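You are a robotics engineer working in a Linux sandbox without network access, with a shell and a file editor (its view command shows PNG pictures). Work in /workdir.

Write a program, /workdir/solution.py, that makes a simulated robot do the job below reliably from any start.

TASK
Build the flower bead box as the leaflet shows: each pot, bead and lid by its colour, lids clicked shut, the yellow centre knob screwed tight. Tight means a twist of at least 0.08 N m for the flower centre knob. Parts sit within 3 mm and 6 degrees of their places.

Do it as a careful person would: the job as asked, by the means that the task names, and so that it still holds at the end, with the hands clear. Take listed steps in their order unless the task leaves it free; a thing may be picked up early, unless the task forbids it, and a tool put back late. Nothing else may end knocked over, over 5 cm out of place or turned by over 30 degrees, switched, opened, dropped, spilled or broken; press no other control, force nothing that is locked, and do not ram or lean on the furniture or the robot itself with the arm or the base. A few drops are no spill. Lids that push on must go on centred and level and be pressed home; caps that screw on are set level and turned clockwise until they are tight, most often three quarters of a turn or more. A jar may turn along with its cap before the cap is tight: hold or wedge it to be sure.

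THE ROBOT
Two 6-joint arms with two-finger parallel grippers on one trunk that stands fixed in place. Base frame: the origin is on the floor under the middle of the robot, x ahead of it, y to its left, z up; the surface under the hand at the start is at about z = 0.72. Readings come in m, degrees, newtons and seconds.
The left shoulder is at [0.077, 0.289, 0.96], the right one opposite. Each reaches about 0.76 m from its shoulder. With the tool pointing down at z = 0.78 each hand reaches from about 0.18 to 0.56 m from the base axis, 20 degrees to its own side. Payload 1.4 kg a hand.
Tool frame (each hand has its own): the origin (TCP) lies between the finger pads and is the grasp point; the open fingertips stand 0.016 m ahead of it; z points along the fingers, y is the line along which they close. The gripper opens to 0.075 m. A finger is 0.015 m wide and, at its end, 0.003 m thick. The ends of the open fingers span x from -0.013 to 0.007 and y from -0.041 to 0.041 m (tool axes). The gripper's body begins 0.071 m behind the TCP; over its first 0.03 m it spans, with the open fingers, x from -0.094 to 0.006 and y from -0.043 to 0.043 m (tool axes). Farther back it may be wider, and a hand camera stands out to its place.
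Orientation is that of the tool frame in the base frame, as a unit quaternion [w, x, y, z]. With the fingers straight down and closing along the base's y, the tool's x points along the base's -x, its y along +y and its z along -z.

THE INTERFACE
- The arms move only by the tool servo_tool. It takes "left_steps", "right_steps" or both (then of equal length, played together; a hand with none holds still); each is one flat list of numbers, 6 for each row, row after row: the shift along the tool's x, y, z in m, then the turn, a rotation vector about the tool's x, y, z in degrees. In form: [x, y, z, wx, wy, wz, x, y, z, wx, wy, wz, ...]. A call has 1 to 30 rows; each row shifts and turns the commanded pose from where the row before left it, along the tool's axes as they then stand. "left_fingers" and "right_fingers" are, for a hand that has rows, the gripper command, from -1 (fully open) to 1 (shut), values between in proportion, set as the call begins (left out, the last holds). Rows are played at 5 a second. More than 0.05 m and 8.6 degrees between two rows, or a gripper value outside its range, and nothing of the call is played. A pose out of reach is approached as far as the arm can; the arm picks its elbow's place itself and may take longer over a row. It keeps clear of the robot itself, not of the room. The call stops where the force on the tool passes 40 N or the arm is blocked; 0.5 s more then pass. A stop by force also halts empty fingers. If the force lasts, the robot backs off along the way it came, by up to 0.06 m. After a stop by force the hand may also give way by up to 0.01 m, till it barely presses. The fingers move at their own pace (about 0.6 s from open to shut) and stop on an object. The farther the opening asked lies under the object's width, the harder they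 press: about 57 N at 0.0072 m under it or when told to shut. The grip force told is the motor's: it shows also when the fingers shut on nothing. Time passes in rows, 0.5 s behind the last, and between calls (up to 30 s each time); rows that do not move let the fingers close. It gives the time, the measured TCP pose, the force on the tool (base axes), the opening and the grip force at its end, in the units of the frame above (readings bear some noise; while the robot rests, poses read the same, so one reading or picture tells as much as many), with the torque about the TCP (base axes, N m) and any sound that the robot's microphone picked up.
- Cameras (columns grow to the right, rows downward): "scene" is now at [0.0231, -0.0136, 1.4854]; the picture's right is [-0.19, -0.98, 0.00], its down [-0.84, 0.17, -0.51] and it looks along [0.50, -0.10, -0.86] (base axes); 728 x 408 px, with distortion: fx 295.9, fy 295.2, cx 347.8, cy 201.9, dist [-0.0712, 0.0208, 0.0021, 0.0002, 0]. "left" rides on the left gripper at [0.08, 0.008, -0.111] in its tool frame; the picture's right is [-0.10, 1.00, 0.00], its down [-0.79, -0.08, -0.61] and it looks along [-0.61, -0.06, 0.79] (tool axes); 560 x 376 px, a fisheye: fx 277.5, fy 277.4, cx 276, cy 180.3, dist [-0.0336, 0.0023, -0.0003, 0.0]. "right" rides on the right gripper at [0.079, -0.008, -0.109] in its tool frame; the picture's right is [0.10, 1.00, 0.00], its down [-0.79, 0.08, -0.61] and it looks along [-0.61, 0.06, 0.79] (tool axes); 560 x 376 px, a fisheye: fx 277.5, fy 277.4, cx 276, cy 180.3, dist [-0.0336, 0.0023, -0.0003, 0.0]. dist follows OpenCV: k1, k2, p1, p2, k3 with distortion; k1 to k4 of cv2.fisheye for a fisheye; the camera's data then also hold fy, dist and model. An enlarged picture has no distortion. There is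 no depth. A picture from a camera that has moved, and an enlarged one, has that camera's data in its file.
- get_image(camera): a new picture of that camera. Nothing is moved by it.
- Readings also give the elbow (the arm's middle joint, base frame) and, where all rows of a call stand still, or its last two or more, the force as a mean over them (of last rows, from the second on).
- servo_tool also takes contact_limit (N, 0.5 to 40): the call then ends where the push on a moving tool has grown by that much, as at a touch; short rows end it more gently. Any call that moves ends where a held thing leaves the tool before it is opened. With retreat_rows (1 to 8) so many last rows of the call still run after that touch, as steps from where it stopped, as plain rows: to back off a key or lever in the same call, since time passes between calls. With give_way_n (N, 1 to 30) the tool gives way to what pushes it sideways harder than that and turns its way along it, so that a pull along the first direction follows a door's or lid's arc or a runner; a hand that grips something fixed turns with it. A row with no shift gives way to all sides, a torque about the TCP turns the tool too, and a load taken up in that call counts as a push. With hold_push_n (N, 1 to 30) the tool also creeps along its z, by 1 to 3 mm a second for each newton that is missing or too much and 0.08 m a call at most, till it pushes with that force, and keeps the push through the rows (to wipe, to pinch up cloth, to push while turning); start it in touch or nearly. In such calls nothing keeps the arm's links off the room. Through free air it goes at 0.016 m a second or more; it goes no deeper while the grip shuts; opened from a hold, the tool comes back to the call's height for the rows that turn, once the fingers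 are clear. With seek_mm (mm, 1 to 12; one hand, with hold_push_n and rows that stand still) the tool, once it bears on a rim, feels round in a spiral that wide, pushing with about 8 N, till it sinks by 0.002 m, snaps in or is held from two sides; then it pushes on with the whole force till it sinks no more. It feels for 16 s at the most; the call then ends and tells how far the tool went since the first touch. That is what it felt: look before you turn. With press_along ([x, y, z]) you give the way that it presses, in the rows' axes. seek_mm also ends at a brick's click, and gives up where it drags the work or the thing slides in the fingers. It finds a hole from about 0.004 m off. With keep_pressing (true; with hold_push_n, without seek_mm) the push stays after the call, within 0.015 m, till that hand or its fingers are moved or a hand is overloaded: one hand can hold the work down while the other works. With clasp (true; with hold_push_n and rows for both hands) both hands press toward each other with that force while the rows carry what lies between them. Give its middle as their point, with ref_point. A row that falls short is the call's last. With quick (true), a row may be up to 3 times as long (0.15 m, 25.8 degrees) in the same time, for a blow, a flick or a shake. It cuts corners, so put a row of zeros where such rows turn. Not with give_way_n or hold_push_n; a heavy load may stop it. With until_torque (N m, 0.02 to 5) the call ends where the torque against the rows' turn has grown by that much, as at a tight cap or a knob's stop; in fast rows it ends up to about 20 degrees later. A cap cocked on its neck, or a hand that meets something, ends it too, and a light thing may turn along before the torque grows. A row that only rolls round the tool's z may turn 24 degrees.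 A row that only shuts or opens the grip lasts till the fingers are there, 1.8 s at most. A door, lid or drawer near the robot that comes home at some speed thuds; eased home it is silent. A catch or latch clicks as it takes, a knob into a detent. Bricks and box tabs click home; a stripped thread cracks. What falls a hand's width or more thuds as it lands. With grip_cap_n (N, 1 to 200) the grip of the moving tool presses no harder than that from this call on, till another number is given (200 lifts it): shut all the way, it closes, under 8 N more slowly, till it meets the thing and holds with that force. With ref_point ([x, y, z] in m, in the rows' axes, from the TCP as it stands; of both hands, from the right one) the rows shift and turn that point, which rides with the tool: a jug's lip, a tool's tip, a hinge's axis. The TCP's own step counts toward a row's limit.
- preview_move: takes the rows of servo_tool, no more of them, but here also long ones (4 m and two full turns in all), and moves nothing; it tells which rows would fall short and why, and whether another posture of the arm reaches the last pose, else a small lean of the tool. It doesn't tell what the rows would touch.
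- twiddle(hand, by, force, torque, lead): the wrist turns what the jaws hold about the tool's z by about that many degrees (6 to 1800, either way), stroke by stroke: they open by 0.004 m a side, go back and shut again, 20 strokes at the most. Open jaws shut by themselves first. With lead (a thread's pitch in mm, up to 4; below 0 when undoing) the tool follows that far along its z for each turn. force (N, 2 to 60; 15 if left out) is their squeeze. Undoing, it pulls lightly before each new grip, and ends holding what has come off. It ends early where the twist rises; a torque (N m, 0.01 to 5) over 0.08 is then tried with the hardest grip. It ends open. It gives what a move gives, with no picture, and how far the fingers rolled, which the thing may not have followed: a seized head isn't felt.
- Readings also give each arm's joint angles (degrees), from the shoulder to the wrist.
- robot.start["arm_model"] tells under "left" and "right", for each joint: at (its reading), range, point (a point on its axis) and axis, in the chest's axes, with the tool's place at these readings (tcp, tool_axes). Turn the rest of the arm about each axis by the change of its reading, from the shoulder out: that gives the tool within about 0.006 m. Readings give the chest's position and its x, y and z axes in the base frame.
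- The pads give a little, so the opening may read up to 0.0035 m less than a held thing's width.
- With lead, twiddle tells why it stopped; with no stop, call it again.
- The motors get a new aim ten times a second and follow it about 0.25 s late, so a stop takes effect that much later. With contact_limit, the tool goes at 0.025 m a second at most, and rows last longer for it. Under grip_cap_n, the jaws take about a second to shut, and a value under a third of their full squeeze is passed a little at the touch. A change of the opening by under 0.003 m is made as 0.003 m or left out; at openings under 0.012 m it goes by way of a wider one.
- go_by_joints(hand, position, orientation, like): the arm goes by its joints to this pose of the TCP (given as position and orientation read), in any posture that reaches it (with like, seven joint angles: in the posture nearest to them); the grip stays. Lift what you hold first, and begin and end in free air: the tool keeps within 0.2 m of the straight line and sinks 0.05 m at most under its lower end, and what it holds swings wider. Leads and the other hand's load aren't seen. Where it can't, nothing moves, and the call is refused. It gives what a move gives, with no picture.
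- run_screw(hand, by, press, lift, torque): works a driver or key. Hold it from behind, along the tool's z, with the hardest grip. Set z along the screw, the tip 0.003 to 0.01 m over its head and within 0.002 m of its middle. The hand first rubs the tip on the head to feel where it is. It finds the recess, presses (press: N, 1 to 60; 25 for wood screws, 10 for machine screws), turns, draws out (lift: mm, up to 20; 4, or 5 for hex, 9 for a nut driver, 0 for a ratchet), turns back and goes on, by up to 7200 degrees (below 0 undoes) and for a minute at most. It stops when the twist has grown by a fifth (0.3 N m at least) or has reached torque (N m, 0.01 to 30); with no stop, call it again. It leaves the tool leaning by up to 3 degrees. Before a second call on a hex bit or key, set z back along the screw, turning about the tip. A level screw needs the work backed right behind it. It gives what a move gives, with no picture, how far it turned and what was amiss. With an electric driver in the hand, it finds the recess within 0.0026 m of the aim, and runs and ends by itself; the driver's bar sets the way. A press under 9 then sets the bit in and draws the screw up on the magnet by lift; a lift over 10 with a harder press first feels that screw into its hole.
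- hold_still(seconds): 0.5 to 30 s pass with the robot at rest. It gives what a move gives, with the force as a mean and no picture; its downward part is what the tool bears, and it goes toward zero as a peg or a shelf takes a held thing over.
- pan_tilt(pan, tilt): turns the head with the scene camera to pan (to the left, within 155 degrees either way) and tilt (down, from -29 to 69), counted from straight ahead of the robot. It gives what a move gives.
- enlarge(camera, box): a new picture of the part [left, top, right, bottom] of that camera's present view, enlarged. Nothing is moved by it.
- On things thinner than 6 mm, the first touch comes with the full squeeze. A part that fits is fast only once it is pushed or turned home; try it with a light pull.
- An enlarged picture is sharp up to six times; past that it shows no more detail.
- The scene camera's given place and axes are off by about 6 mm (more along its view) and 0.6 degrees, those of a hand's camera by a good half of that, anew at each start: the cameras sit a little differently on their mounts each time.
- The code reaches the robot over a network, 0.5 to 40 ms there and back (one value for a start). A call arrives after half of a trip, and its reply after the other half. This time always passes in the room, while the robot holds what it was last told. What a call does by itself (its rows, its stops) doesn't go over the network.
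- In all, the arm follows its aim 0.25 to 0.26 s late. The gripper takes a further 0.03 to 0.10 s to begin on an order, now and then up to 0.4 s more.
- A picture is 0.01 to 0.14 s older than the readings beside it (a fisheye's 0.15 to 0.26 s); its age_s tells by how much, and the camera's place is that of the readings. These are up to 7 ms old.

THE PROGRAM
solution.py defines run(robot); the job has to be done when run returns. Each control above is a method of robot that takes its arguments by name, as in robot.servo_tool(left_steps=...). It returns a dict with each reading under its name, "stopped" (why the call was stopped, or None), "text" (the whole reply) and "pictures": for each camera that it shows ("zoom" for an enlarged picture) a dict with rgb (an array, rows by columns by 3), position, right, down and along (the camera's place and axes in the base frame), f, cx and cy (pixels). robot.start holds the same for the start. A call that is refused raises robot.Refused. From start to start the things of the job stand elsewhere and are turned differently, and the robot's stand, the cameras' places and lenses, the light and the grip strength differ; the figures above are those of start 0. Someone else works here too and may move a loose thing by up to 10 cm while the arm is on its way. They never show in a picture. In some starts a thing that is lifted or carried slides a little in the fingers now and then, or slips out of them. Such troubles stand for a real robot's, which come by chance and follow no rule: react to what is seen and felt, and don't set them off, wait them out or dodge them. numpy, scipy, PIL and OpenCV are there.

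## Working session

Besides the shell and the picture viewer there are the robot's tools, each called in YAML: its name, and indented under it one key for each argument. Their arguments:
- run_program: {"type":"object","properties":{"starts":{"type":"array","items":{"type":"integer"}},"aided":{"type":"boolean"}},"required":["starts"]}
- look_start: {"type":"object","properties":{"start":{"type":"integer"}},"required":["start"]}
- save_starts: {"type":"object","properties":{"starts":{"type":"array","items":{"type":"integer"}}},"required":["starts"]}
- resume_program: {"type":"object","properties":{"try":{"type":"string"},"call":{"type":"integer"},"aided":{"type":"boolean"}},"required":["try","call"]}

Start 0 reads:
time_s: 0.0
left_position: [0.3162, 0.1001, 0.9621]
left_orientation: [-0.003, 0.009, 1.0, -0.006]
left_wrist_force: [-0.5, 0.1, 0.4]
left_moment: [-0.03, -0.03, 0.0]
left_finger_gap: 0.075
left_grip_force: 0.1
left_joint angles: [33.4, 19.6, 0.0, 85.6, 74.7, 89.2, 32.4]
left_elbow: [0.1511, 0.2398, 1.209]
right_position: [0.3534, -0.1734, 0.9418]
right_orientation: [0.0, -0.005, 1.0, 0.005]
right_wrist_force: [-1.0, -0.2, -0.3]
right_moment: [0.0, -0.02, 0.0]
right_finger_gap: 0.075
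right_grip_force: 0.0
right_joint angles: [20.3, 19.7, 0.0, 90.1, 70.1, 89.4, 19.8]
right_elbow: [0.1619, -0.262, 1.2091]
chest position: [0.0001, 0.0001, 0.9599]
chest axes: [[1.0, 0.0, 0.0], [0.0, 1.0, 0.0], [0.0, 0.0, 1.0]]
head pan, tilt: [-11.1, 59.3]
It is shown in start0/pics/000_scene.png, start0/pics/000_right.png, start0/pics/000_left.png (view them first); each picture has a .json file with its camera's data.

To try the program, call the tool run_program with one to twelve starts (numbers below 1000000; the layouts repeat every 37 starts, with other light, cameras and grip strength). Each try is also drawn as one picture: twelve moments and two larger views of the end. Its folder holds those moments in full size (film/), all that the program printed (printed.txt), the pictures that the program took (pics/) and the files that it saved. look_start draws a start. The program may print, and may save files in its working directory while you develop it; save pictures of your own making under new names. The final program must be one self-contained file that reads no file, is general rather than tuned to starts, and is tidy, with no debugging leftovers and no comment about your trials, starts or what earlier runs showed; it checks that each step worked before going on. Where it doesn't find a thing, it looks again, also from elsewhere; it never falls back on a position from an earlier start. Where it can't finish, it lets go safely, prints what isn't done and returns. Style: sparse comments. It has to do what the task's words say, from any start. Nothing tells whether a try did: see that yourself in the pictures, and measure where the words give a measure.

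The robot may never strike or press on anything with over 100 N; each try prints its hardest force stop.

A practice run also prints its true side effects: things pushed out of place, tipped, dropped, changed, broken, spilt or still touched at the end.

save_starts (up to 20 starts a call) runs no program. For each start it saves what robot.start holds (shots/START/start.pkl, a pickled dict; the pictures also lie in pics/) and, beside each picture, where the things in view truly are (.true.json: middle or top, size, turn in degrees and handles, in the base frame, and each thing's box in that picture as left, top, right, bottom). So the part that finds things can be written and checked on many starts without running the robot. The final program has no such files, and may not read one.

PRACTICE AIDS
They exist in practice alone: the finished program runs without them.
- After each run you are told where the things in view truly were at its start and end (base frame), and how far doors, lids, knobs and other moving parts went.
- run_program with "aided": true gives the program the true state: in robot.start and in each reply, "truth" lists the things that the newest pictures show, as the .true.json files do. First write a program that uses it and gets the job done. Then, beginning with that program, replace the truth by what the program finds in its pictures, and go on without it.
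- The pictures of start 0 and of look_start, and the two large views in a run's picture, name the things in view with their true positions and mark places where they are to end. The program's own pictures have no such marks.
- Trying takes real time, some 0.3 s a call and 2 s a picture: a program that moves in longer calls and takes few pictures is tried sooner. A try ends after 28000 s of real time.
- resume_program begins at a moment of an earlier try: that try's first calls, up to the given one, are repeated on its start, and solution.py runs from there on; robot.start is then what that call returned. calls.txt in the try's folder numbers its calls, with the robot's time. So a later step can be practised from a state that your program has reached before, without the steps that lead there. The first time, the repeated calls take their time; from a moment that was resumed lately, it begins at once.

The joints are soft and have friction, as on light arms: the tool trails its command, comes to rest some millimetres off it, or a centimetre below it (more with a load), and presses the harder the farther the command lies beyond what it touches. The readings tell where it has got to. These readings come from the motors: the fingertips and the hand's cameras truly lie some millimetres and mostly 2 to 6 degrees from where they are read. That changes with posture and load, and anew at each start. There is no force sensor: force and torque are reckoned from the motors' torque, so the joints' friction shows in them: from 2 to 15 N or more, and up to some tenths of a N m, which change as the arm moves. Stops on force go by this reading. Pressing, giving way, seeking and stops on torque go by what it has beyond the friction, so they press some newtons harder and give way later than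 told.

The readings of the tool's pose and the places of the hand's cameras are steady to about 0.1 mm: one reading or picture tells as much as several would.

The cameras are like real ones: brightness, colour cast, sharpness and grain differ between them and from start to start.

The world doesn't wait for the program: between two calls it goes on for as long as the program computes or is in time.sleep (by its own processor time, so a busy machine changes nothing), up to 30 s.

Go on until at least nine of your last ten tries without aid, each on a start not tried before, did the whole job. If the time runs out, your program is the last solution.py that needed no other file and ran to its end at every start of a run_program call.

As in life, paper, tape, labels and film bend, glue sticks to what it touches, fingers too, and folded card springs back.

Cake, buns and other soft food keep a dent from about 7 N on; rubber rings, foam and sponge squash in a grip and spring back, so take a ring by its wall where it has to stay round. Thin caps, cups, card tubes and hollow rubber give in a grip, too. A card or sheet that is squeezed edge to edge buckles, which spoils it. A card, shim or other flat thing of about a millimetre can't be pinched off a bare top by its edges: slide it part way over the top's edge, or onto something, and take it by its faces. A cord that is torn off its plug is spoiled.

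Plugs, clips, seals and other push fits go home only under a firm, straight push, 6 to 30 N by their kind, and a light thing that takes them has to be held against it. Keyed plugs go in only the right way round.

```bash
cd /workdir; ls -laR . | head -50; cat start0/pics/*.json; nproc; free -g; python3 -V
```

```text
.:
total 16
drwxr-xr-x  4 agent agent 4096 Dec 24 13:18 .
drwxr-xr-x 22 root  root  4096 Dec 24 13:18 ..
drwxr-xr-x  2 agent agent 4096 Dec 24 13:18 pics
drwxr-xr-x  3 agent agent 4096 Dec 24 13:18 start0

./pics:
total 8
drwxr-xr-x 2 agent agent 4096 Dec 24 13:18 .
drwxr-xr-x 4 agent agent 4096 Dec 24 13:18 ..

./start0:
total 12
drwxr-xr-x 3 agent agent 4096 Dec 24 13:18 .
drwxr-xr-x 4 agent agent 4096 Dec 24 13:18 ..
drwxr-xr-x 2 agent agent 4096 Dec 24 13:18 pics

./start0/pics:
total 1004
drwxr-xr-x 2 agent agent   4096 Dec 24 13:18 .
drwxr-xr-x 3 agent agent   4096 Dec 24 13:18 ..
-rw-r--r-- 1 agent agent    273 Jan  1  1970 000_left.json
-rw-r--r-- 1 agent agent 273317 Jan  1  1970 000_left.png
-rw-r--r-- 1 agent agent    270 Jan  1  1970 000_right.json
-rw-r--r-- 1 agent agent 258811 Jan  1  1970 000_right.png
-rw-r--r-- 1 agent agent    277 Jan  1  1970 000_scene.json
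-rw-r--r-- 1 agent agent 468142 Jan  1  1970 000_scene.png
{"position": [0.2361, 0.1107, 1.0748], "right": [0.1145, 0.9934, -0.0137], "down": [0.7892, -0.0827, 0.6085], "along": [0.6032, -0.0805, -0.7934], "f": 277.5, "cx": 276.0, "cy": 180.3, "fy": 277.4, "dist": [-0.0336, 0.0023, -0.0003, 0.0], "model": "fisheye", "age_s": 0.22}{"position": [0.275, -0.1844, 1.0517], "right": [-0.1074, 0.9941, 0.0106], "down": [0.7867, 0.0785, 0.6123], "along": [0.6079, 0.074, -0.7906], "f": 277.5, "cx": 276.0, "cy": 180.3, "fy": 277.4, "dist": [-0.0336, 0.0023, -0.0003, 0.0], "model": "fisheye", "age_s": 0.17}{"position": [0.0231, -0.0136, 1.4854], "right": [-0.1929, -0.9812, 0.0], "down": [-0.8434, 0.1658, -0.511], "along": [0.5014, -0.0986, -0.8596], "f": 295.9, "cx": 347.8, "cy": 201.9, "fy": 295.2, "dist": [-0.0712, 0.0208, 0.0021, 0.0002, 0], "model": "radial", "age_s": 0.032}2
               total        used        free      shared  buff/cache   available
Mem:               3           0           3           0           0           3
Swap:              0           0           0
Python 3.13.15
```

View /workdir/start0/pics/000_scene.png

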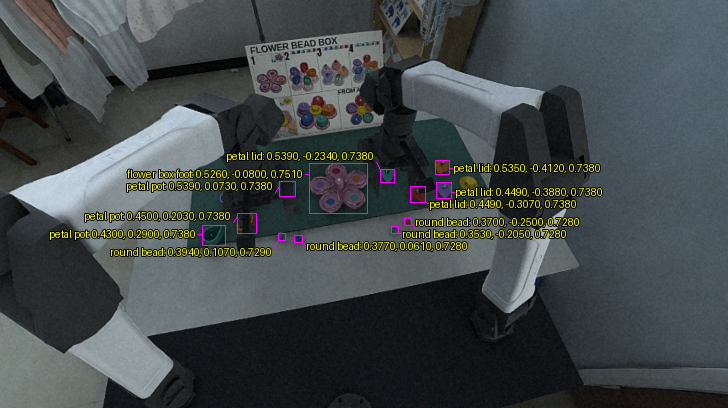

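View /workdir/start0/pics/000_right.png

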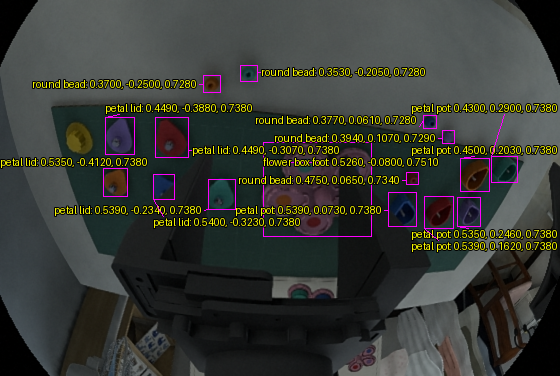

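View /workdir/start0/pics/000_left.png

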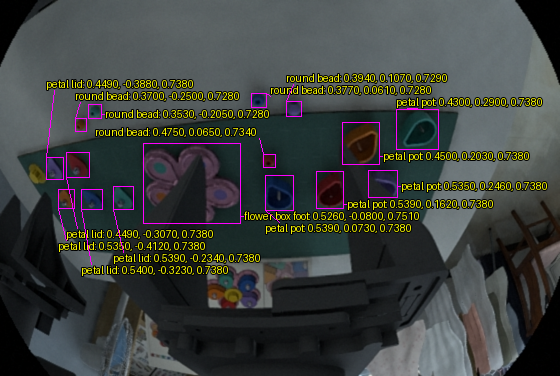

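save_starts:
  starts: [0,1,2,3,4,5,6,7,8,9,10,11,12,13,14,15,16,17,18,19]

```text
shots/0: start.pkl, pics/000_scene.true.json, pics/000_right.true.json, pics/000_left.true.json
shots/1: start.pkl, pics/000_scene.true.json, pics/000_right.true.json, pics/000_left.true.json
shots/2: start.pkl, pics/000_scene.true.json, pics/000_right.true.json, pics/000_left.true.json
shots/3: start.pkl, pics/000_scene.true.json, pics/000_right.true.json, pics/000_left.true.json
shots/4: start.pkl, pics/000_scene.true.json, pics/000_right.true.json, pics/000_left.true.json
shots/5: start.pkl, pics/000_scene.true.json, pics/000_right.true.json, pics/000_left.true.json
shots/6: start.pkl, pics/000_scene.true.json, pics/000_right.true.json, pics/000_left.true.json
shots/7: start.pkl, pics/000_scene.true.json, pics/000_right.true.json, pics/000_left.true.json
shots/8: start.pkl, pics/000_scene.true.json, pics/000_right.true.json, pics/000_left.true.json
shots/9: start.pkl, pics/000_scene.true.json, pics/000_right.true.json, pics/000_left.true.json
shots/10: start.pkl, pics/000_scene.true.json, pics/000_right.true.json, pics/000_left.true.json
shots/11: start.pkl, pics/000_scene.true.json, pics/000_right.true.json, pics/000_left.true.json
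shots/12: start.pkl, pics/000_scene.true.json, pics/000_right.true.json, pics/000_left.true.json
shots/13: start.pkl, pics/000_scene.true.json, pics/000_right.true.json, pics/000_left.true.json
shots/14: start.pkl, pics/000_scene.true.json, pics/000_right.true.json, pics/000_left.true.json
shots/15: start.pkl, pics/000_scene.true.json, pics/000_right.true.json, pics/000_left.true.json
shots/16: start.pkl, pics/000_scene.true.json, pics/000_right.true.json, pics/000_left.true.json
shots/17: start.pkl, pics/000_scene.true.json, pics/000_right.true.json, pics/000_left.true.json
shots/18: start.pkl, pics/000_scene.true.json, pics/000_right.true.json, pics/000_left.true.json
shots/19: start.pkl, pics/000_scene.true.json, pics/000_right.true.json, pics/000_left.true.json
```

look_start:
  start: 1

```text
time_s: 0.0
left_position: [0.3078, 0.1235, 0.9775]
left_orientation: [-0.003, 0.006, 1.0, -0.005]
left_wrist_force: [-0.6, 0.2, 0.3]
left_moment: [0.0, 0.02, 0.0]
left_finger_gap: 0.075
left_grip_force: 0.0
left_joint angles: [30.9, 15.1, 0.0, 88.0, 76.8, 89.3, 30.2]
left_elbow: [0.1359, 0.254, 1.215]
right_position: [0.3077, -0.1321, 0.9778]
right_orientation: [0.004, -0.005, 1.0, -0.003]
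right_wrist_force: [-0.2, 0.1, 0.3]
right_moment: [0.0, 0.0, -0.02]
right_finger_gap: 0.075
right_grip_force: 0.0
right_joint angles: [30.3, 14.0, 0.0, 89.2, 76.6, 90.5, 29.6]
right_elbow: [0.133, -0.258, 1.216]
chest position: [0.0001, -0.0001, 0.96]
chest axes: [[1.0, 0.0, 0.0], [0.0, 1.0, 0.0], [0.0, 0.0, 1.0]]
head pan, tilt: [4.7, 63.1]
pictures: runs/002_start1/pics/000_scene.png, runs/002_start1/pics/000_right.png, runs/002_start1/pics/000_left.png
```

```bash
cd /workdir; ls -R shots/0 runs; cat shots/0/pics/000_left.true.json | python3 -m json.tool | head -150; python3 -c "
import pickle
d=pickle.load(open('shots/0/start.pkl','rb'))
for k,v in d.items():
    if k=='pictures':
        for c,p in v.items(): print(c,{a:(b if a!='rgb' else b.shape) for a,b in p.items()})
    else: print(k,':',v)
"
```

```text
runs:
002_start1

runs/002_start1:
pics

runs/002_start1/pics:
000_left.json
000_left.png
000_right.json
000_right.png
000_scene.json
000_scene.png

shots/0:
pics
start.pkl

shots/0/pics:
000_left.json
000_left.png
000_left.true.json
000_right.json
000_right.png
000_right.true.json
000_scene.json
000_scene.png
000_scene.true.json
{
    "time_s": 0.0,
    "things": [
        {
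            "name": "flower box foot",
            "centre": [
                0.526,
                -0.08,
                0.751
            ],
            "size": [
                0.178,
                0.173,
                0.05
            ],
            "yaw": -90.0,
            "tilt": 0,
            "foot_top_z": [
                0.726,
                0.776
            ],
            "box": [
                143,
                143,
                240,
                223
            ]
        },
        {
            "name": "round bead",
            "centre": [
                0.475,
                0.065,
                0.734
            ],
            "size": [
                0.019,
                0.019,
                0.016
            ],
            "yaw": -155.0,
            "tilt": 0,
            "foot_top_z": [
                0.726,
                0.742
            ],
            "box": [
                263,
                154,
                275,
                167
            ]
        },
        {
            "name": "petal pot",
            "centre": [
                0.45,
                0.203,
                0.738
            ],
            "size": [
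                0.046,
                0.058,
                0.024
            ],
            "yaw": -120.0,
            "tilt": 0,
            "foot_top_z": [
                0.726,
                0.75
            ],
            "box": [
                342,
                122,
                379,
                164
            ]
        },
        {
            "name": "petal pot",
            "centre": [
                0.535,
                0.246,
                0.738
            ],
            "size": [
                0.046,
                0.058,
                0.024
            ],
            "yaw": -50.0,
            "tilt": 0,
            "foot_top_z": [
                0.726,
                0.75
            ],
            "box": [
                368,
                170,
                397,
                197
            ]
        },
        {
            "name": "round bead",
            "centre": [
                0.37,
                -0.25,
                0.728
            ],
            "size": [
                0.019,
                0.019,
                0.016
            ],
            "yaw": 59.0,
            "tilt": 0,
            "foot_top_z": [
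                0.72,
                0.736
            ],
            "box": [
                75,
                118,
                86,
                131
            ]
        },
        {
            "name": "round bead",
            "centre": [
                0.353,
                -0.205,
                0.728
            ],
            "size": [
                0.019,
                0.019,
                0.016
            ],
            "yaw": -62.0,
            "tilt": 0,
            "foot_top_z": [
                0.72,
                0.736
            ],
            "box": [
                88,
                104,
                101,
stopped : None
text : time_s: 0.0
left_position: [0.3162, 0.1001, 0.9621]
left_orientation: [-0.003, 0.009, 1.0, -0.006]
left_wrist_force: [-0.5, 0.1, 0.4]
left_moment: [-0.03, -0.03, 0.0]
left_finger_gap: 0.075
left_grip_force: 0.1
left_joint angles: [33.4, 19.6, 0.0, 85.6, 74.7, 89.2, 32.4]
left_elbow: [0.1511, 0.2398, 1.209]
right_position: [0.3534, -0.1734, 0.9418]
right_orientation: [0.0, -0.005, 1.0, 0.005]
right_wrist_force: [-1.0, -0.2, -0.3]
right_moment: [0.0, -0.02, 0.0]
right_finger_gap: 0.075
right_grip_force: 0.0
right_joint angles: [20.3, 19.7, 0.0, 90.1, 70.1, 89.4, 19.8]
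right_elbow: [0.1619, -0.262, 1.2091]
chest position: [0.0001, 0.0001, 0.9599]
chest axes: [[1.0, 0.0, 0.0], [0.0, 1.0, 0.0], [0.0, 0.0, 1.0]]
head pan, tilt: [-11.1, 59.3]
time_s : 0.0
left_position : [0.3162, 0.1001, 0.9621]
left_orientation : [-0.003, 0.009, 1.0, -0.006]
left_wrist_force : [-0.5, 0.1, 0.4]
left_moment : [-0.03, -0.03, 0.0]
left_finger_gap : 0.075
left_grip_force : 0.1
left_joint angles : [33.4, 19.6, 0.0, 85.6, 74.7, 89.2, 32.4]
left_elbow : [0.1511, 0.2398, 1.209]
right_position : [0.3534, -0.1734, 0.9418]
right_orientation : [0.0, -0.005, 1.0, 0.005]
right_wrist_force : [-1.0, -0.2, -0.3]
right_moment : [0.0, -0.02, 0.0]
right_finger_gap : 0.075
right_grip_force : 0.0
right_joint angles : [20.3, 19.7, 0.0, 90.1, 70.1, 89.4, 19.8]
right_elbow : [0.1619, -0.262, 1.2091]
chest position : [0.0001, 0.0001, 0.9599]
chest axes : [[1.0, 0.0, 0.0], [0.0, 1.0, 0.0], [0.0, 0.0, 1.0]]
head pan, tilt : [-11.1, 59.3]
scene {'position': array([ 0.0231, -0.0136,  1.4854]), 'right': array([-0.1929, -0.9812,  0.    ]), 'down': array([-0.8434,  0.1658, -0.511 ]), 'along': array([ 0.5014, -0.0986, -0.8596]), 'f': 295.9, 'cx': 347.8, 'cy': 201.9, 'fy': 295.2, 'dist': array([-0.0712,  0.0208,  0.0021,  0.0002,  0.    ]), 'model': 'radial', 'age_s': 0.032, 'rgb': (408, 728, 3)}
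right {'position': array([ 0.275 , -0.1844,  1.0517]), 'right': array([-0.1074,  0.9941,  0.0106]), 'down': array([0.7867, 0.0785, 0.6123]), 'along': array([ 0.6079,  0.074 , -0.7906]), 'f': 277.5, 'cx': 276.0, 'cy': 180.3, 'fy': 277.4, 'dist': array([-0.0336,  0.0023, -0.0003,  0.    ]), 'model': 'fisheye', 'age_s': 0.17, 'rgb': (376, 560, 3)}
left {'position': array([0.2361, 0.1107, 1.0748]), 'right': array([ 0.1145,  0.9934, -0.0137]), 'down': array([ 0.7892, -0.0827,  0.6085]), 'along': array([ 0.6032, -0.0805, -0.7934]), 'f': 277.5, 'cx': 276.0, 'cy': 180.3, 'fy': 277.4, 'dist': array([-0.0336,  0.0023, -0.0003,  0.    ]), 'model': 'fisheye', 'age_s': 0.22, 'rgb': (376, 560, 3)}
arm_model : {'left': {'at': [33.41, 19.59, 0.0, 85.63, 74.66, 89.22, 32.44], 'range': [[-148.0, 173.0], [-88.0, 118.0], [0.0, 0.0], [2.0, 175.0], [-88.0, 88.0], [2.0, 178.0], [-118.0, 118.0]], 'point': [[0.06, 0.3, -0.0409], [0.0767, 0.289, 0.0], [0.0767, 0.289, 0.0], [0.1506, 0.2402, 0.2487], [0.3611, 0.1014, 0.2423], [0.3942, 0.0796, 0.1684], [0.361, 0.1009, 0.133]], 'axis': [[0.0, 0.0, -1.0], [0.5506, 0.8348, 0.0], [0.0, 0.0, 0.0], [0.5506, 0.8348, 0.0], [0.5506, 0.8348, 0.0], [0.8348, -0.5506, 0.0021], [0.0058, 0.0126, 0.9999]], 'slides': [False, False, False, False, False, False, False], 'tcp': [0.3163, 0.1, 0.0022], 'tool_axes': [[-0.9998, 0.0169, 0.0056], [0.0169, 0.9998, -0.0127], [-0.0058, -0.0126, -0.9999]]}, 'right': {'at': [20.34, 19.69, 0.0, 90.08, 70.05, 89.39, 19.76], 'range': [[-148.0, 173.0], [-88.0, 118.0], [0.0, 0.0], [2.0, 175.0], [-88.0, 88.0], [2.0, 178.0], [-118.0, 118.0]], 'point': [[0.06, -0.3, -0.0409], [0.0787, -0.293, 0.0], [0.0787, -0.293, 0.0], [0.1622, -0.2621, 0.2486], [0.3974, -0.1749, 0.2221], [0.4346, -0.1611, 0.1482], [0.3975, -0.1744, 0.1128]], 'axis': [[0.0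, 0.0, 1.0], [-0.3477, 0.9376, 0.0], [0.0, 0.0, 0.0], [-0.3477, 0.9376, 0.0], [-0.3477, 0.9376, 0.0], [-0.9376, -0.3477, -0.003], [-0.0009, 0.011, -0.9999]], 'slides': [False, False, False, False, False, False, False], 'tcp': [0.3534, -0.1734, -0.0181], 'tool_axes': [[-0.9999, -0.0102, 0.0008], [-0.0102, 0.9999, 0.011], [-0.0009, 0.011, -0.9999]]}}
```

View /workdir/runs/002_start1/pics/000_scene.png

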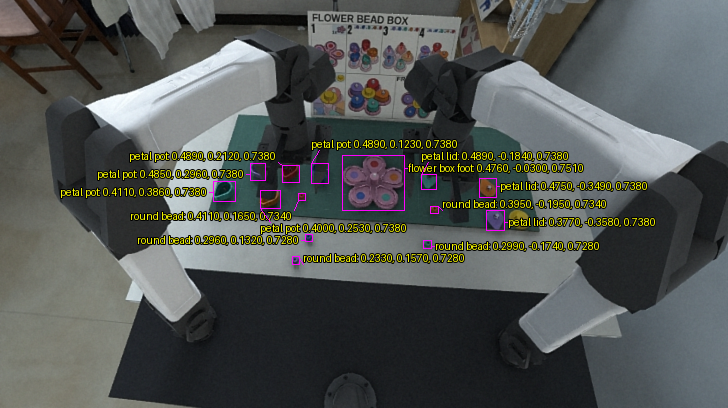

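```bash
cd /workdir; cat > summ.py <<'E'
import json,sys,glob
for s in sys.argv[1:]:
    T={}
    for c in ['scene','left','right']:
        d=json.load(open(f'shots/{s}/pics/000_{c}.true.json'))
        for t in d['things']:
            T[(t['name'],tuple(t['centre']))]=t
        ex=[k for k in d if k not in('things','time_s')]
        if ex: print({k:d[k] for k in ex})
    print('start',s)
    for k in sorted(T):
        t=T[k]; print('  ',t['name'],t['centre'],t['size'],t['yaw'],t['tilt'],t['foot_top_z'],{a:b for a,b in t.items() if a not in('name','centre','size','yaw','tilt','foot_top_z','box')})
E
python3 summ.py 0 1 2 3 4
```

```text
start 0
   flower box foot [0.526, -0.08, 0.751] [0.178, 0.173, 0.05] -90.0 0 [0.726, 0.776] {}
   petal lid [0.449, -0.388, 0.738] [0.046, 0.058, 0.024] -110.0 0 [0.726, 0.749] {}
   petal lid [0.449, -0.307, 0.738] [0.046, 0.058, 0.024] -75.0 0 [0.726, 0.749] {}
   petal lid [0.535, -0.412, 0.738] [0.046, 0.058, 0.024] -125.0 0 [0.726, 0.749] {}
   petal lid [0.539, -0.234, 0.738] [0.046, 0.058, 0.024] -100.0 0 [0.726, 0.749] {}
   petal lid [0.54, -0.323, 0.738] [0.046, 0.058, 0.024] -65.0 0 [0.726, 0.749] {}
   petal pot [0.43, 0.29, 0.738] [0.046, 0.058, 0.024] 36.0 0 [0.726, 0.75] {}
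   petal pot [0.45, 0.203, 0.738] [0.046, 0.058, 0.024] -120.0 0 [0.726, 0.75] {}
   petal pot [0.535, 0.246, 0.738] [0.046, 0.058, 0.024] -50.0 0 [0.726, 0.75] {}
   petal pot [0.539, 0.073, 0.738] [0.046, 0.058, 0.024] -70.0 0 [0.726, 0.75] {}
   petal pot [0.539, 0.162, 0.738] [0.046, 0.058, 0.024] -105.0 0 [0.726, 0.75] {}
   round bead [0.353, -0.205, 0.728] [0.019, 0.019, 0.016] -62.0 0 [0.72, 0.736] {}
   round bead [0.37, -0.25, 0.728] [0.019, 0.019, 0.016] 59.0 0 [0.72, 0.736] {}
   round bead [0.377, 0.061, 0.728] [0.019, 0.019, 0.016] 74.0 0 [0.72, 0.736] {}
   round bead [0.394, 0.107, 0.729] [0.019, 0.019, 0.016] -93.0 90 [0.716, 0.741] {}
   round bead [0.475, 0.065, 0.734] [0.019, 0.019, 0.016] -155.0 0 [0.726, 0.742] {}
start 1
   flower box foot [0.476, -0.03, 0.751] [0.178, 0.173, 0.05] -90.0 0 [0.726, 0.776] {}
   petal lid [0.377, -0.358, 0.738] [0.046, 0.058, 0.024] -91.0 0 [0.726, 0.749] {}
   petal lid [0.399, -0.257, 0.738] [0.046, 0.058, 0.024] -75.0 0 [0.726, 0.749] {}
   petal lid [0.475, -0.349, 0.738] [0.046, 0.058, 0.024] 104.0 0 [0.726, 0.749] {}
   petal lid [0.489, -0.184, 0.738] [0.046, 0.058, 0.024] -100.0 0 [0.726, 0.749] {}
   petal lid [0.49, -0.273, 0.738] [0.046, 0.058, 0.024] -65.0 0 [0.726, 0.749] {}
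   petal pot [0.4, 0.253, 0.738] [0.046, 0.058, 0.024] -120.0 0 [0.726, 0.75] {}
   petal pot [0.411, 0.386, 0.738] [0.046, 0.058, 0.024] -122.0 0 [0.726, 0.75] {}
   petal pot [0.485, 0.296, 0.738] [0.046, 0.058, 0.024] -50.0 0 [0.726, 0.75] {}
   petal pot [0.489, 0.123, 0.738] [0.046, 0.058, 0.024] -70.0 0 [0.726, 0.75] {}
   petal pot [0.489, 0.212, 0.738] [0.046, 0.058, 0.024] -105.0 0 [0.726, 0.75] {}
   round bead [0.233, 0.157, 0.728] [0.019, 0.019, 0.016] 60.0 0 [0.72, 0.736] {}
   round bead [0.296, 0.132, 0.728] [0.019, 0.019, 0.016] -16.0 0 [0.72, 0.736] {}
   round bead [0.299, -0.174, 0.728] [0.019, 0.019, 0.016] 2.0 0 [0.72, 0.736] {}
   round bead [0.395, -0.195, 0.734] [0.019, 0.019, 0.016] -90.0 0 [0.726, 0.742] {}
   round bead [0.411, 0.165, 0.734] [0.019, 0.019, 0.016] -31.0 0 [0.726, 0.742] {}
start 2
   flower box foot [0.526, 0.07, 0.751] [0.178, 0.173, 0.05] -90.0 0 [0.726, 0.776] {}
   petal lid [0.435, -0.122, 0.738] [0.046, 0.058, 0.024] -68.0 0 [0.726, 0.749] {}
   petal lid [0.449, -0.238, 0.738] [0.046, 0.058, 0.024] -110.0 0 [0.726, 0.749] {}
   petal lid [0.523, -0.081, 0.738] [0.046, 0.058, 0.024] -58.0 0 [0.726, 0.749] {}
   petal lid [0.535, -0.262, 0.738] [0.046, 0.058, 0.024] -125.0 0 [0.726, 0.749] {}
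   petal lid [0.54, -0.173, 0.738] [0.046, 0.058, 0.024] -65.0 0 [0.726, 0.749] {}
   petal pot [0.44, 0.448, 0.738] [0.046, 0.058, 0.024] 11.0 0 [0.726, 0.75] {}
   petal pot [0.45, 0.353, 0.738] [0.046, 0.058, 0.024] -120.0 0 [0.726, 0.75] {}
   petal pot [0.535, 0.396, 0.738] [0.046, 0.058, 0.024] -50.0 0 [0.726, 0.75] {}
   petal pot [0.539, 0.223, 0.738] [0.046, 0.058, 0.024] -70.0 0 [0.726, 0.75] {}
   petal pot [0.539, 0.312, 0.738] [0.046, 0.058, 0.024] -105.0 0 [0.726, 0.75] {}
   round bead [0.358, -0.111, 0.728] [0.019, 0.019, 0.016] -20.0 0 [0.72, 0.736] {}
   round bead [0.424, 0.218, 0.734] [0.019, 0.019, 0.016] 5.0 0 [0.726, 0.742] {}
   round bead [0.435, -0.045, 0.734] [0.019, 0.019, 0.016] -90.0 0 [0.726, 0.742] {}
   round bead [0.435, 0.185, 0.734] [0.019, 0.019, 0.016] -90.0 0 [0.726, 0.742] {}
   round bead [0.478, 0.269, 0.734] [0.019, 0.019, 0.016] 99.0 0 [0.726, 0.742] {}
start 3
   flower box foot [0.526, -0.08, 0.751] [0.178, 0.173, 0.05] -90.0 0 [0.726, 0.776] {}
   petal lid [0.449, -0.388, 0.738] [0.046, 0.058, 0.024] -110.0 0 [0.726, 0.749] {}
   petal lid [0.449, -0.307, 0.738] [0.046, 0.058, 0.024] -75.0 0 [0.726, 0.749] {}
   petal lid [0.535, -0.412, 0.738] [0.046, 0.058, 0.024] -125.0 0 [0.726, 0.749] {}
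   petal lid [0.539, -0.234, 0.738] [0.046, 0.058, 0.024] -100.0 0 [0.726, 0.749] {}
   petal lid [0.54, -0.323, 0.738] [0.046, 0.058, 0.024] -65.0 0 [0.726, 0.749] {}
   petal pot [0.43, 0.308, 0.738] [0.046, 0.058, 0.024] 166.0 0 [0.726, 0.75] {}
   petal pot [0.45, 0.203, 0.738] [0.046, 0.058, 0.024] -120.0 0 [0.726, 0.75] {}
   petal pot [0.533, 0.233, 0.738] [0.046, 0.058, 0.024] 77.0 0 [0.726, 0.75] {}
   petal pot [0.539, 0.073, 0.738] [0.046, 0.058, 0.024] -70.0 0 [0.726, 0.75] {}
   petal pot [0.539, 0.162, 0.738] [0.046, 0.058, 0.024] -105.0 0 [0.726, 0.75] {}
   round bead [0.286, 0.045, 0.728] [0.019, 0.019, 0.016] -175.0 0 [0.72, 0.736] {}
   round bead [0.371, -0.31, 0.728] [0.019, 0.019, 0.016] -26.0 0 [0.72, 0.736] {}
   round bead [0.374, 0.189, 0.728] [0.019, 0.019, 0.016] -75.0 0 [0.72, 0.736] {}
   round bead [0.435, -0.195, 0.734] [0.019, 0.019, 0.016] -90.0 0 [0.726, 0.742] {}
   round bead [0.453, 0.037, 0.734] [0.019, 0.019, 0.016] 39.0 0 [0.726, 0.742] {}
start 4
   flower box foot [0.526, -0.08, 0.751] [0.178, 0.173, 0.05] -90.0 0 [0.726, 0.776] {}
   petal lid [0.449, -0.388, 0.738] [0.046, 0.058, 0.024] -110.0 0 [0.726, 0.749] {}
   petal lid [0.449, -0.307, 0.738] [0.046, 0.058, 0.024] -75.0 0 [0.726, 0.749] {}
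   petal lid [0.535, -0.412, 0.738] [0.046, 0.058, 0.024] -125.0 0 [0.726, 0.749] {}
   petal lid [0.539, -0.234, 0.738] [0.046, 0.058, 0.024] -100.0 0 [0.726, 0.749] {}
   petal lid [0.541, -0.309, 0.738] [0.046, 0.058, 0.024] -17.0 0 [0.726, 0.749] {}
   petal pot [0.45, 0.203, 0.738] [0.046, 0.058, 0.024] -120.0 0 [0.726, 0.75] {}
   petal pot [0.5, 0.342, 0.738] [0.046, 0.058, 0.024] 54.0 0 [0.726, 0.75] {}
   petal pot [0.534, 0.253, 0.738] [0.046, 0.058, 0.024] -7.0 0 [0.726, 0.75] {}
   petal pot [0.539, 0.073, 0.738] [0.046, 0.058, 0.024] -70.0 0 [0.726, 0.75] {}
   petal pot [0.539, 0.162, 0.738] [0.046, 0.058, 0.024] -105.0 0 [0.726, 0.75] {}
   round bead [0.39, 0.131, 0.728] [0.019, 0.019, 0.016] -159.0 0 [0.72, 0.736] {}
   round bead [0.409, -0.167, 0.734] [0.019, 0.019, 0.016] 93.0 0 [0.726, 0.742] {}
   round bead [0.411, -0.01, 0.734] [0.019, 0.019, 0.016] -160.0 0 [0.726, 0.742] {}
   round bead [0.445, 0.135, 0.734] [0.019, 0.019, 0.016] -90.0 0 [0.726, 0.742] {}
   round bead [0.475, -0.218, 0.734] [0.019, 0.019, 0.016] -97.0 0 [0.726, 0.742] {}
```

```bash
cd /workdir; python3 -c "
from PIL import Image
import pickle
W=Image.new('RGB',(728*3,408*4))
for i in range(12):
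    d=pickle.load(open(f'shots/{i}/start.pkl','rb'))
    W.paste(Image.fromarray(d['pictures']['scene']['rgb']),((i%3)*728,(i//3)*408))
W.save('m.png')
"
```

```text
(no output)
```

View /workdir/m.png

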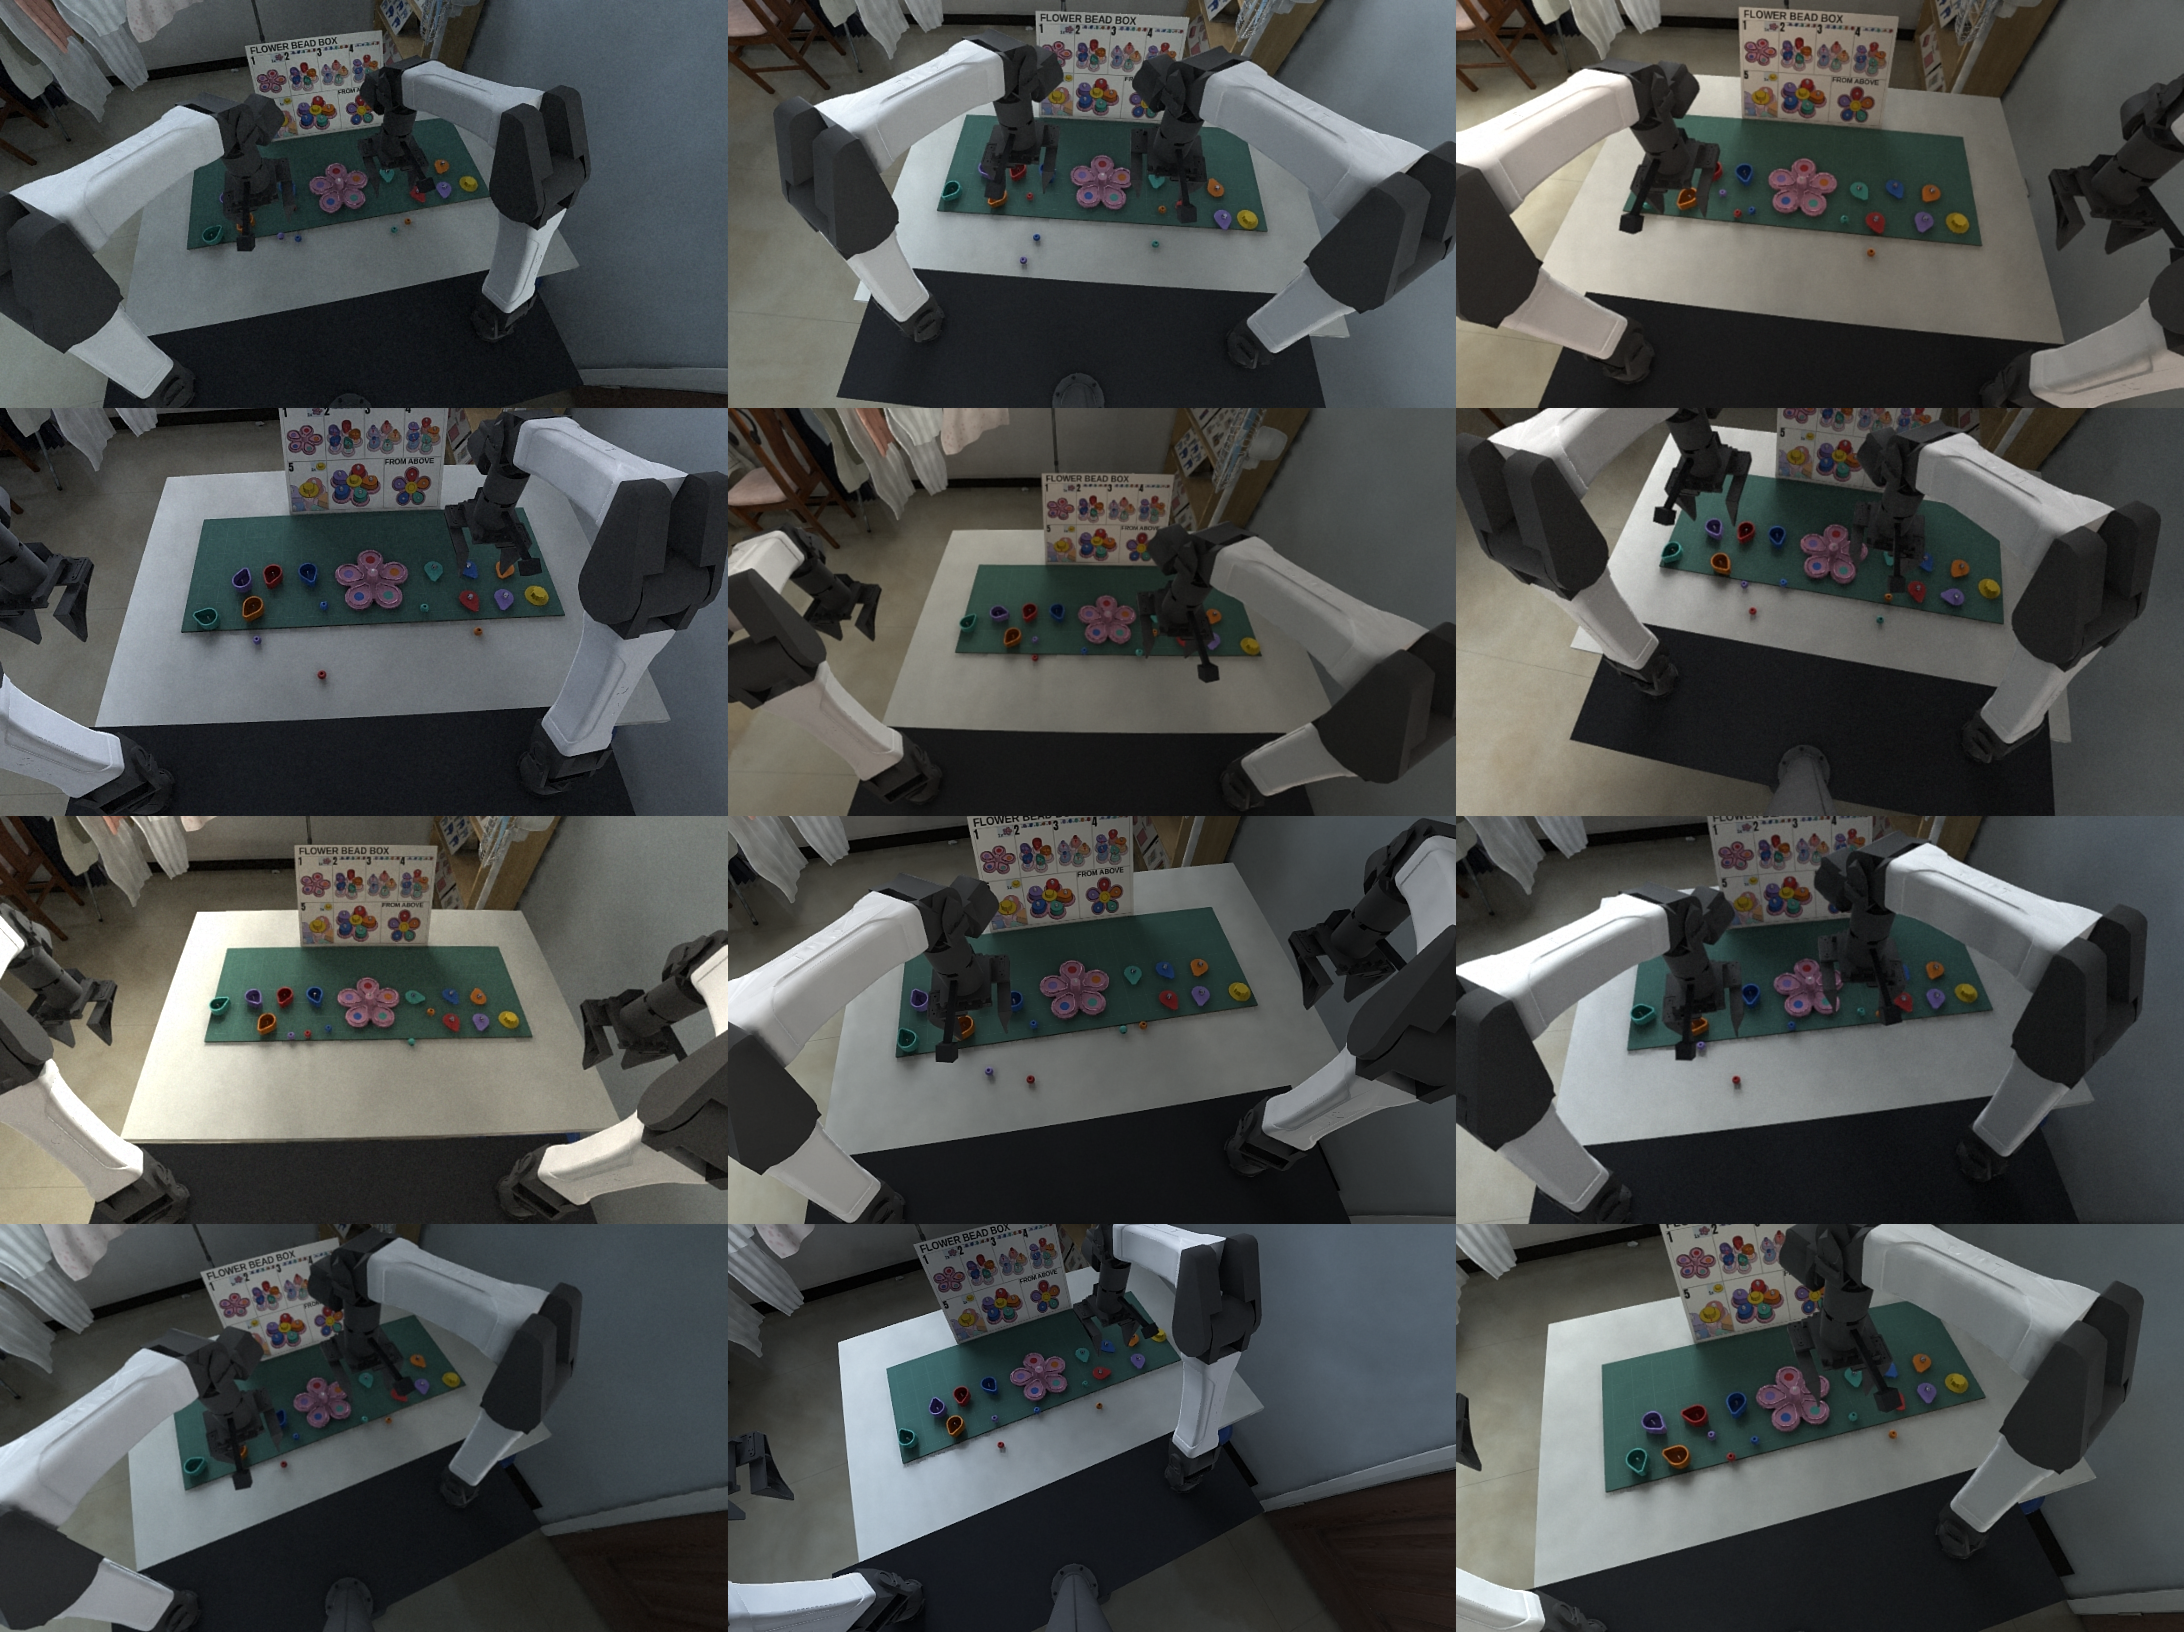

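```bash
cd /workdir; cat > solution.py <<'E'
import numpy as np
from PIL import Image
def run(robot):
    def z(cam,box,name):
        r=robot.enlarge(camera=cam,box=box)
        p=r['pictures']['zoom']
        print(name,{k:(v if k!='rgb' else v.shape) for k,v in p.items()})
        print(r['text'])
        Image.fromarray(p['rgb']).save(name+'.png')
    r=robot.pan_tilt(pan=0,tilt=45)
    print(r['text'], r.keys())
    r=robot.get_image(camera='scene')
    print(r['text'], r.keys())
    Image.fromarray(r['pictures']['scene']['rgb']).save('s.png')
    p=r['pictures']['scene']
    def px(P):
        d=np.array(P)-p['position']
        return p['cx']+p['f']*d@p['right']/(d@p['along']),p['cy']+p['f']*d@p['down']/(d@p['along'])
    def box(P,w,h):
        u,v=px(P); return [int(u-w/2),int(v-h/2),int(u+w/2),int(v+h/2)]
    z('scene',box([0.75,-0.08,0.85],200,140),'leaf')
    z('scene',box([0.75,-0.0,0.90],100,60),'leaf1')
    z('scene',box([0.75,-0.16,0.90],100,60),'leaf2')
    z('scene',box([0.73,-0.0,0.79],100,60),'leaf3')
    z('scene',box([0.73,-0.16,0.79],100,60),'leaf4')
    z('scene',box([0.526,-0.08,0.74],110,70),'foot')
    z('scene',box([0.5,0.2,0.74],130,80),'pots')
    z('scene',box([0.5,-0.35,0.74],130,80),'lids')
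E
```

```text
(no output)
```

run_program:
  starts: [3]
  aided: true

```text
start 3: the program ran to its end; ended at 3 s after 10 calls; force stops 0; side effects: none; picture: runs/003_start3/film.png
truly, at the start (base frame, m): flower box foot middle [0.526, -0.08, 0.751], turned -90.0 degrees; round bead middle [0.286, 0.045, 0.728], turned -175.0 degrees; petal pot middle [0.45, 0.203, 0.738], turned -120.0 degrees; petal pot middle [0.533, 0.233, 0.738], turned 77.0 degrees; round bead middle [0.371, -0.31, 0.728], turned -26.0 degrees; round bead middle [0.435, -0.195, 0.734], turned -90.0 degrees; petal pot middle [0.539, 0.162, 0.738], turned -105.0 degrees; petal pot middle [0.539, 0.073, 0.738], turned -70.0 degrees; round bead middle [0.453, 0.037, 0.734], turned 39.0 degrees; petal pot middle [0.43, 0.308, 0.738], turned 166.0 degrees; round bead middle [0.374, 0.189, 0.728], turned -75.0 degrees; petal lid middle [0.449, -0.307, 0.738], turned -75.0 degrees; petal lid middle [0.535, -0.412, 0.738], turned -125.0 degrees; petal lid middle [0.539, -0.234, 0.738], turned -100.0 degrees; petal lid middle [0.54, -0.323, 0.738], turned -65.0 degrees; petal lid middle [0.449, -0.388, 0.738], turned -110.0 degrees
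truly, at the end (base frame, m): flower box foot middle [0.526, -0.08, 0.751], turned -90.0 degrees; round bead middle [0.286, 0.045, 0.728], turned -175.0 degrees; petal pot middle [0.45, 0.203, 0.738], turned -120.0 degrees; petal pot middle [0.533, 0.233, 0.738], turned 77.0 degrees; round bead middle [0.371, -0.31, 0.728], turned -26.0 degrees; round bead middle [0.435, -0.195, 0.734], turned -90.0 degrees; petal pot middle [0.539, 0.162, 0.738], turned -105.0 degrees; petal pot middle [0.539, 0.073, 0.738], turned -70.0 degrees; round bead middle [0.453, 0.037, 0.734], turned 39.0 degrees; petal pot middle [0.43, 0.308, 0.738], turned 166.0 degrees; round bead middle [0.374, 0.189, 0.728], turned -75.0 degrees; petal lid middle [0.449, -0.307, 0.738], turned -75.0 degrees; petal lid middle [0.535, -0.412, 0.738], turned -125.0 degrees; petal lid middle [0.539, -0.234, 0.738], turned -100.0 degrees; petal lid middle [0.54, -0.323, 0.738], turned -65.0 degrees; petal lid middle [0.449, -0.388, 0.738], turned -110.0 degrees
ht': array([ 0.0017, -1.    ,  0.    ]), 'down': array([-0.7067, -0.0012, -0.7076]), 'along': array([ 0.7076,  0.0012, -0.7067]), 'f': 1059.3, 'cx': 275.3, 'cy': 248.5, 'age_s': 0.091, 'rgb': (409, 728, 3)}
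2.88 times; it has an f, cx and cy of its own
leaf1 {'position': array([3.9500e-02, 1.0000e-04, 1.5049e+00]), 'right': array([ 0.0017, -1.    ,  0.    ]), 'down': array([-0.7066, -0.0012, -0.7076]), 'along': array([ 0.7076,  0.0012, -0.7066]), 'f': 2492.4, 'cx': 362.7, 'cy': 408.0, 'age_s': 0.081, 'rgb': (409, 728, 3)}
6.77 times; it has an f, cx and cy of its own
leaf2 {'position': array([3.9500e-02, 1.0000e-04, 1.5049e+00]), 'right': array([ 0.0017, -1.    ,  0.    ]), 'down': array([-0.7066, -0.0012, -0.7076]), 'along': array([ 0.7076,  0.0012, -0.7066]), 'f': 2477.8, 'cx': -64.9, 'cy': 408.0, 'age_s': 0.083, 'rgb': (409, 728, 3)}
6.73 times; it has an f, cx and cy of its own
leaf3 {'position': array([3.9500e-02, 1.0000e-04, 1.5049e+00]), 'right': array([ 0.0017, -1.    ,  0.    ]), 'down': array([-0.7066, -0.0012, -0.7076]), 'along': array([ 0.7076,  0.0012, -0.7066]), 'f': 2499.8, 'cx': 362.4, 'cy': 162.7, 'age_s': 0.086, 'rgb': (409, 728, 3)}
6.79 times; it has an f, cx and cy of its own
leaf4 {'position': array([3.9500e-02, 1.0000e-04, 1.5049e+00]), 'right': array([ 0.0017, -1.    ,  0.    ]), 'down': array([-0.7066, -0.0012, -0.7076]), 'along': array([ 0.7076,  0.0012, -0.7066]), 'f': 2488.8, 'cx': -38.5, 'cy': 163.2, 'age_s': 0.095, 'rgb': (409, 728, 3)}
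6.76 times; it has an f, cx and cy of its own
foot {'position': array([3.9500e-02, 1.0000e-04, 1.5049e+00]), 'right': array([ 0.0017, -1.    ,  0.    ]), 'down': array([-0.7066, -0.0012, -0.7076]), 'along': array([ 0.7076,  0.0012, -0.7066]), 'f': 2117.2, 'cx': 171.1, 'cy': -271.9, 'age_s': 0.085, 'rgb': (409, 728, 3)}
5.75 times; it has an f, cx and cy of its own
pots {'position': array([3.9500e-02, 1.0000e-04, 1.5049e+00]), 'right': array([ 0.0017, -1.    ,  0.    ]), 'down': array([-0.7066, -0.0012, -0.7076]), 'along': array([ 0.7076,  0.0012, -0.7066]), 'f': 1828.1, 'cx': 791.8, 'cy': -254.7, 'age_s': 0.084, 'rgb': (409, 728, 3)}
4.96 times; it has an f, cx and cy of its own
lids {'position': array([3.9500e-02, 1.0000e-04, 1.5049e+00]), 'right': array([ 0.0017, -1.    ,  0.    ]), 'down': array([-0.7066, -0.0012, -0.7076]), 'along': array([ 0.7076,  0.0012, -0.7066]), 'f': 1802.8, 'cx': -382.5, 'cy': -251.6, 'age_s': 0.07, 'rgb': (409, 728, 3)}
4.89 times; it has an f, cx and cy of its own
```

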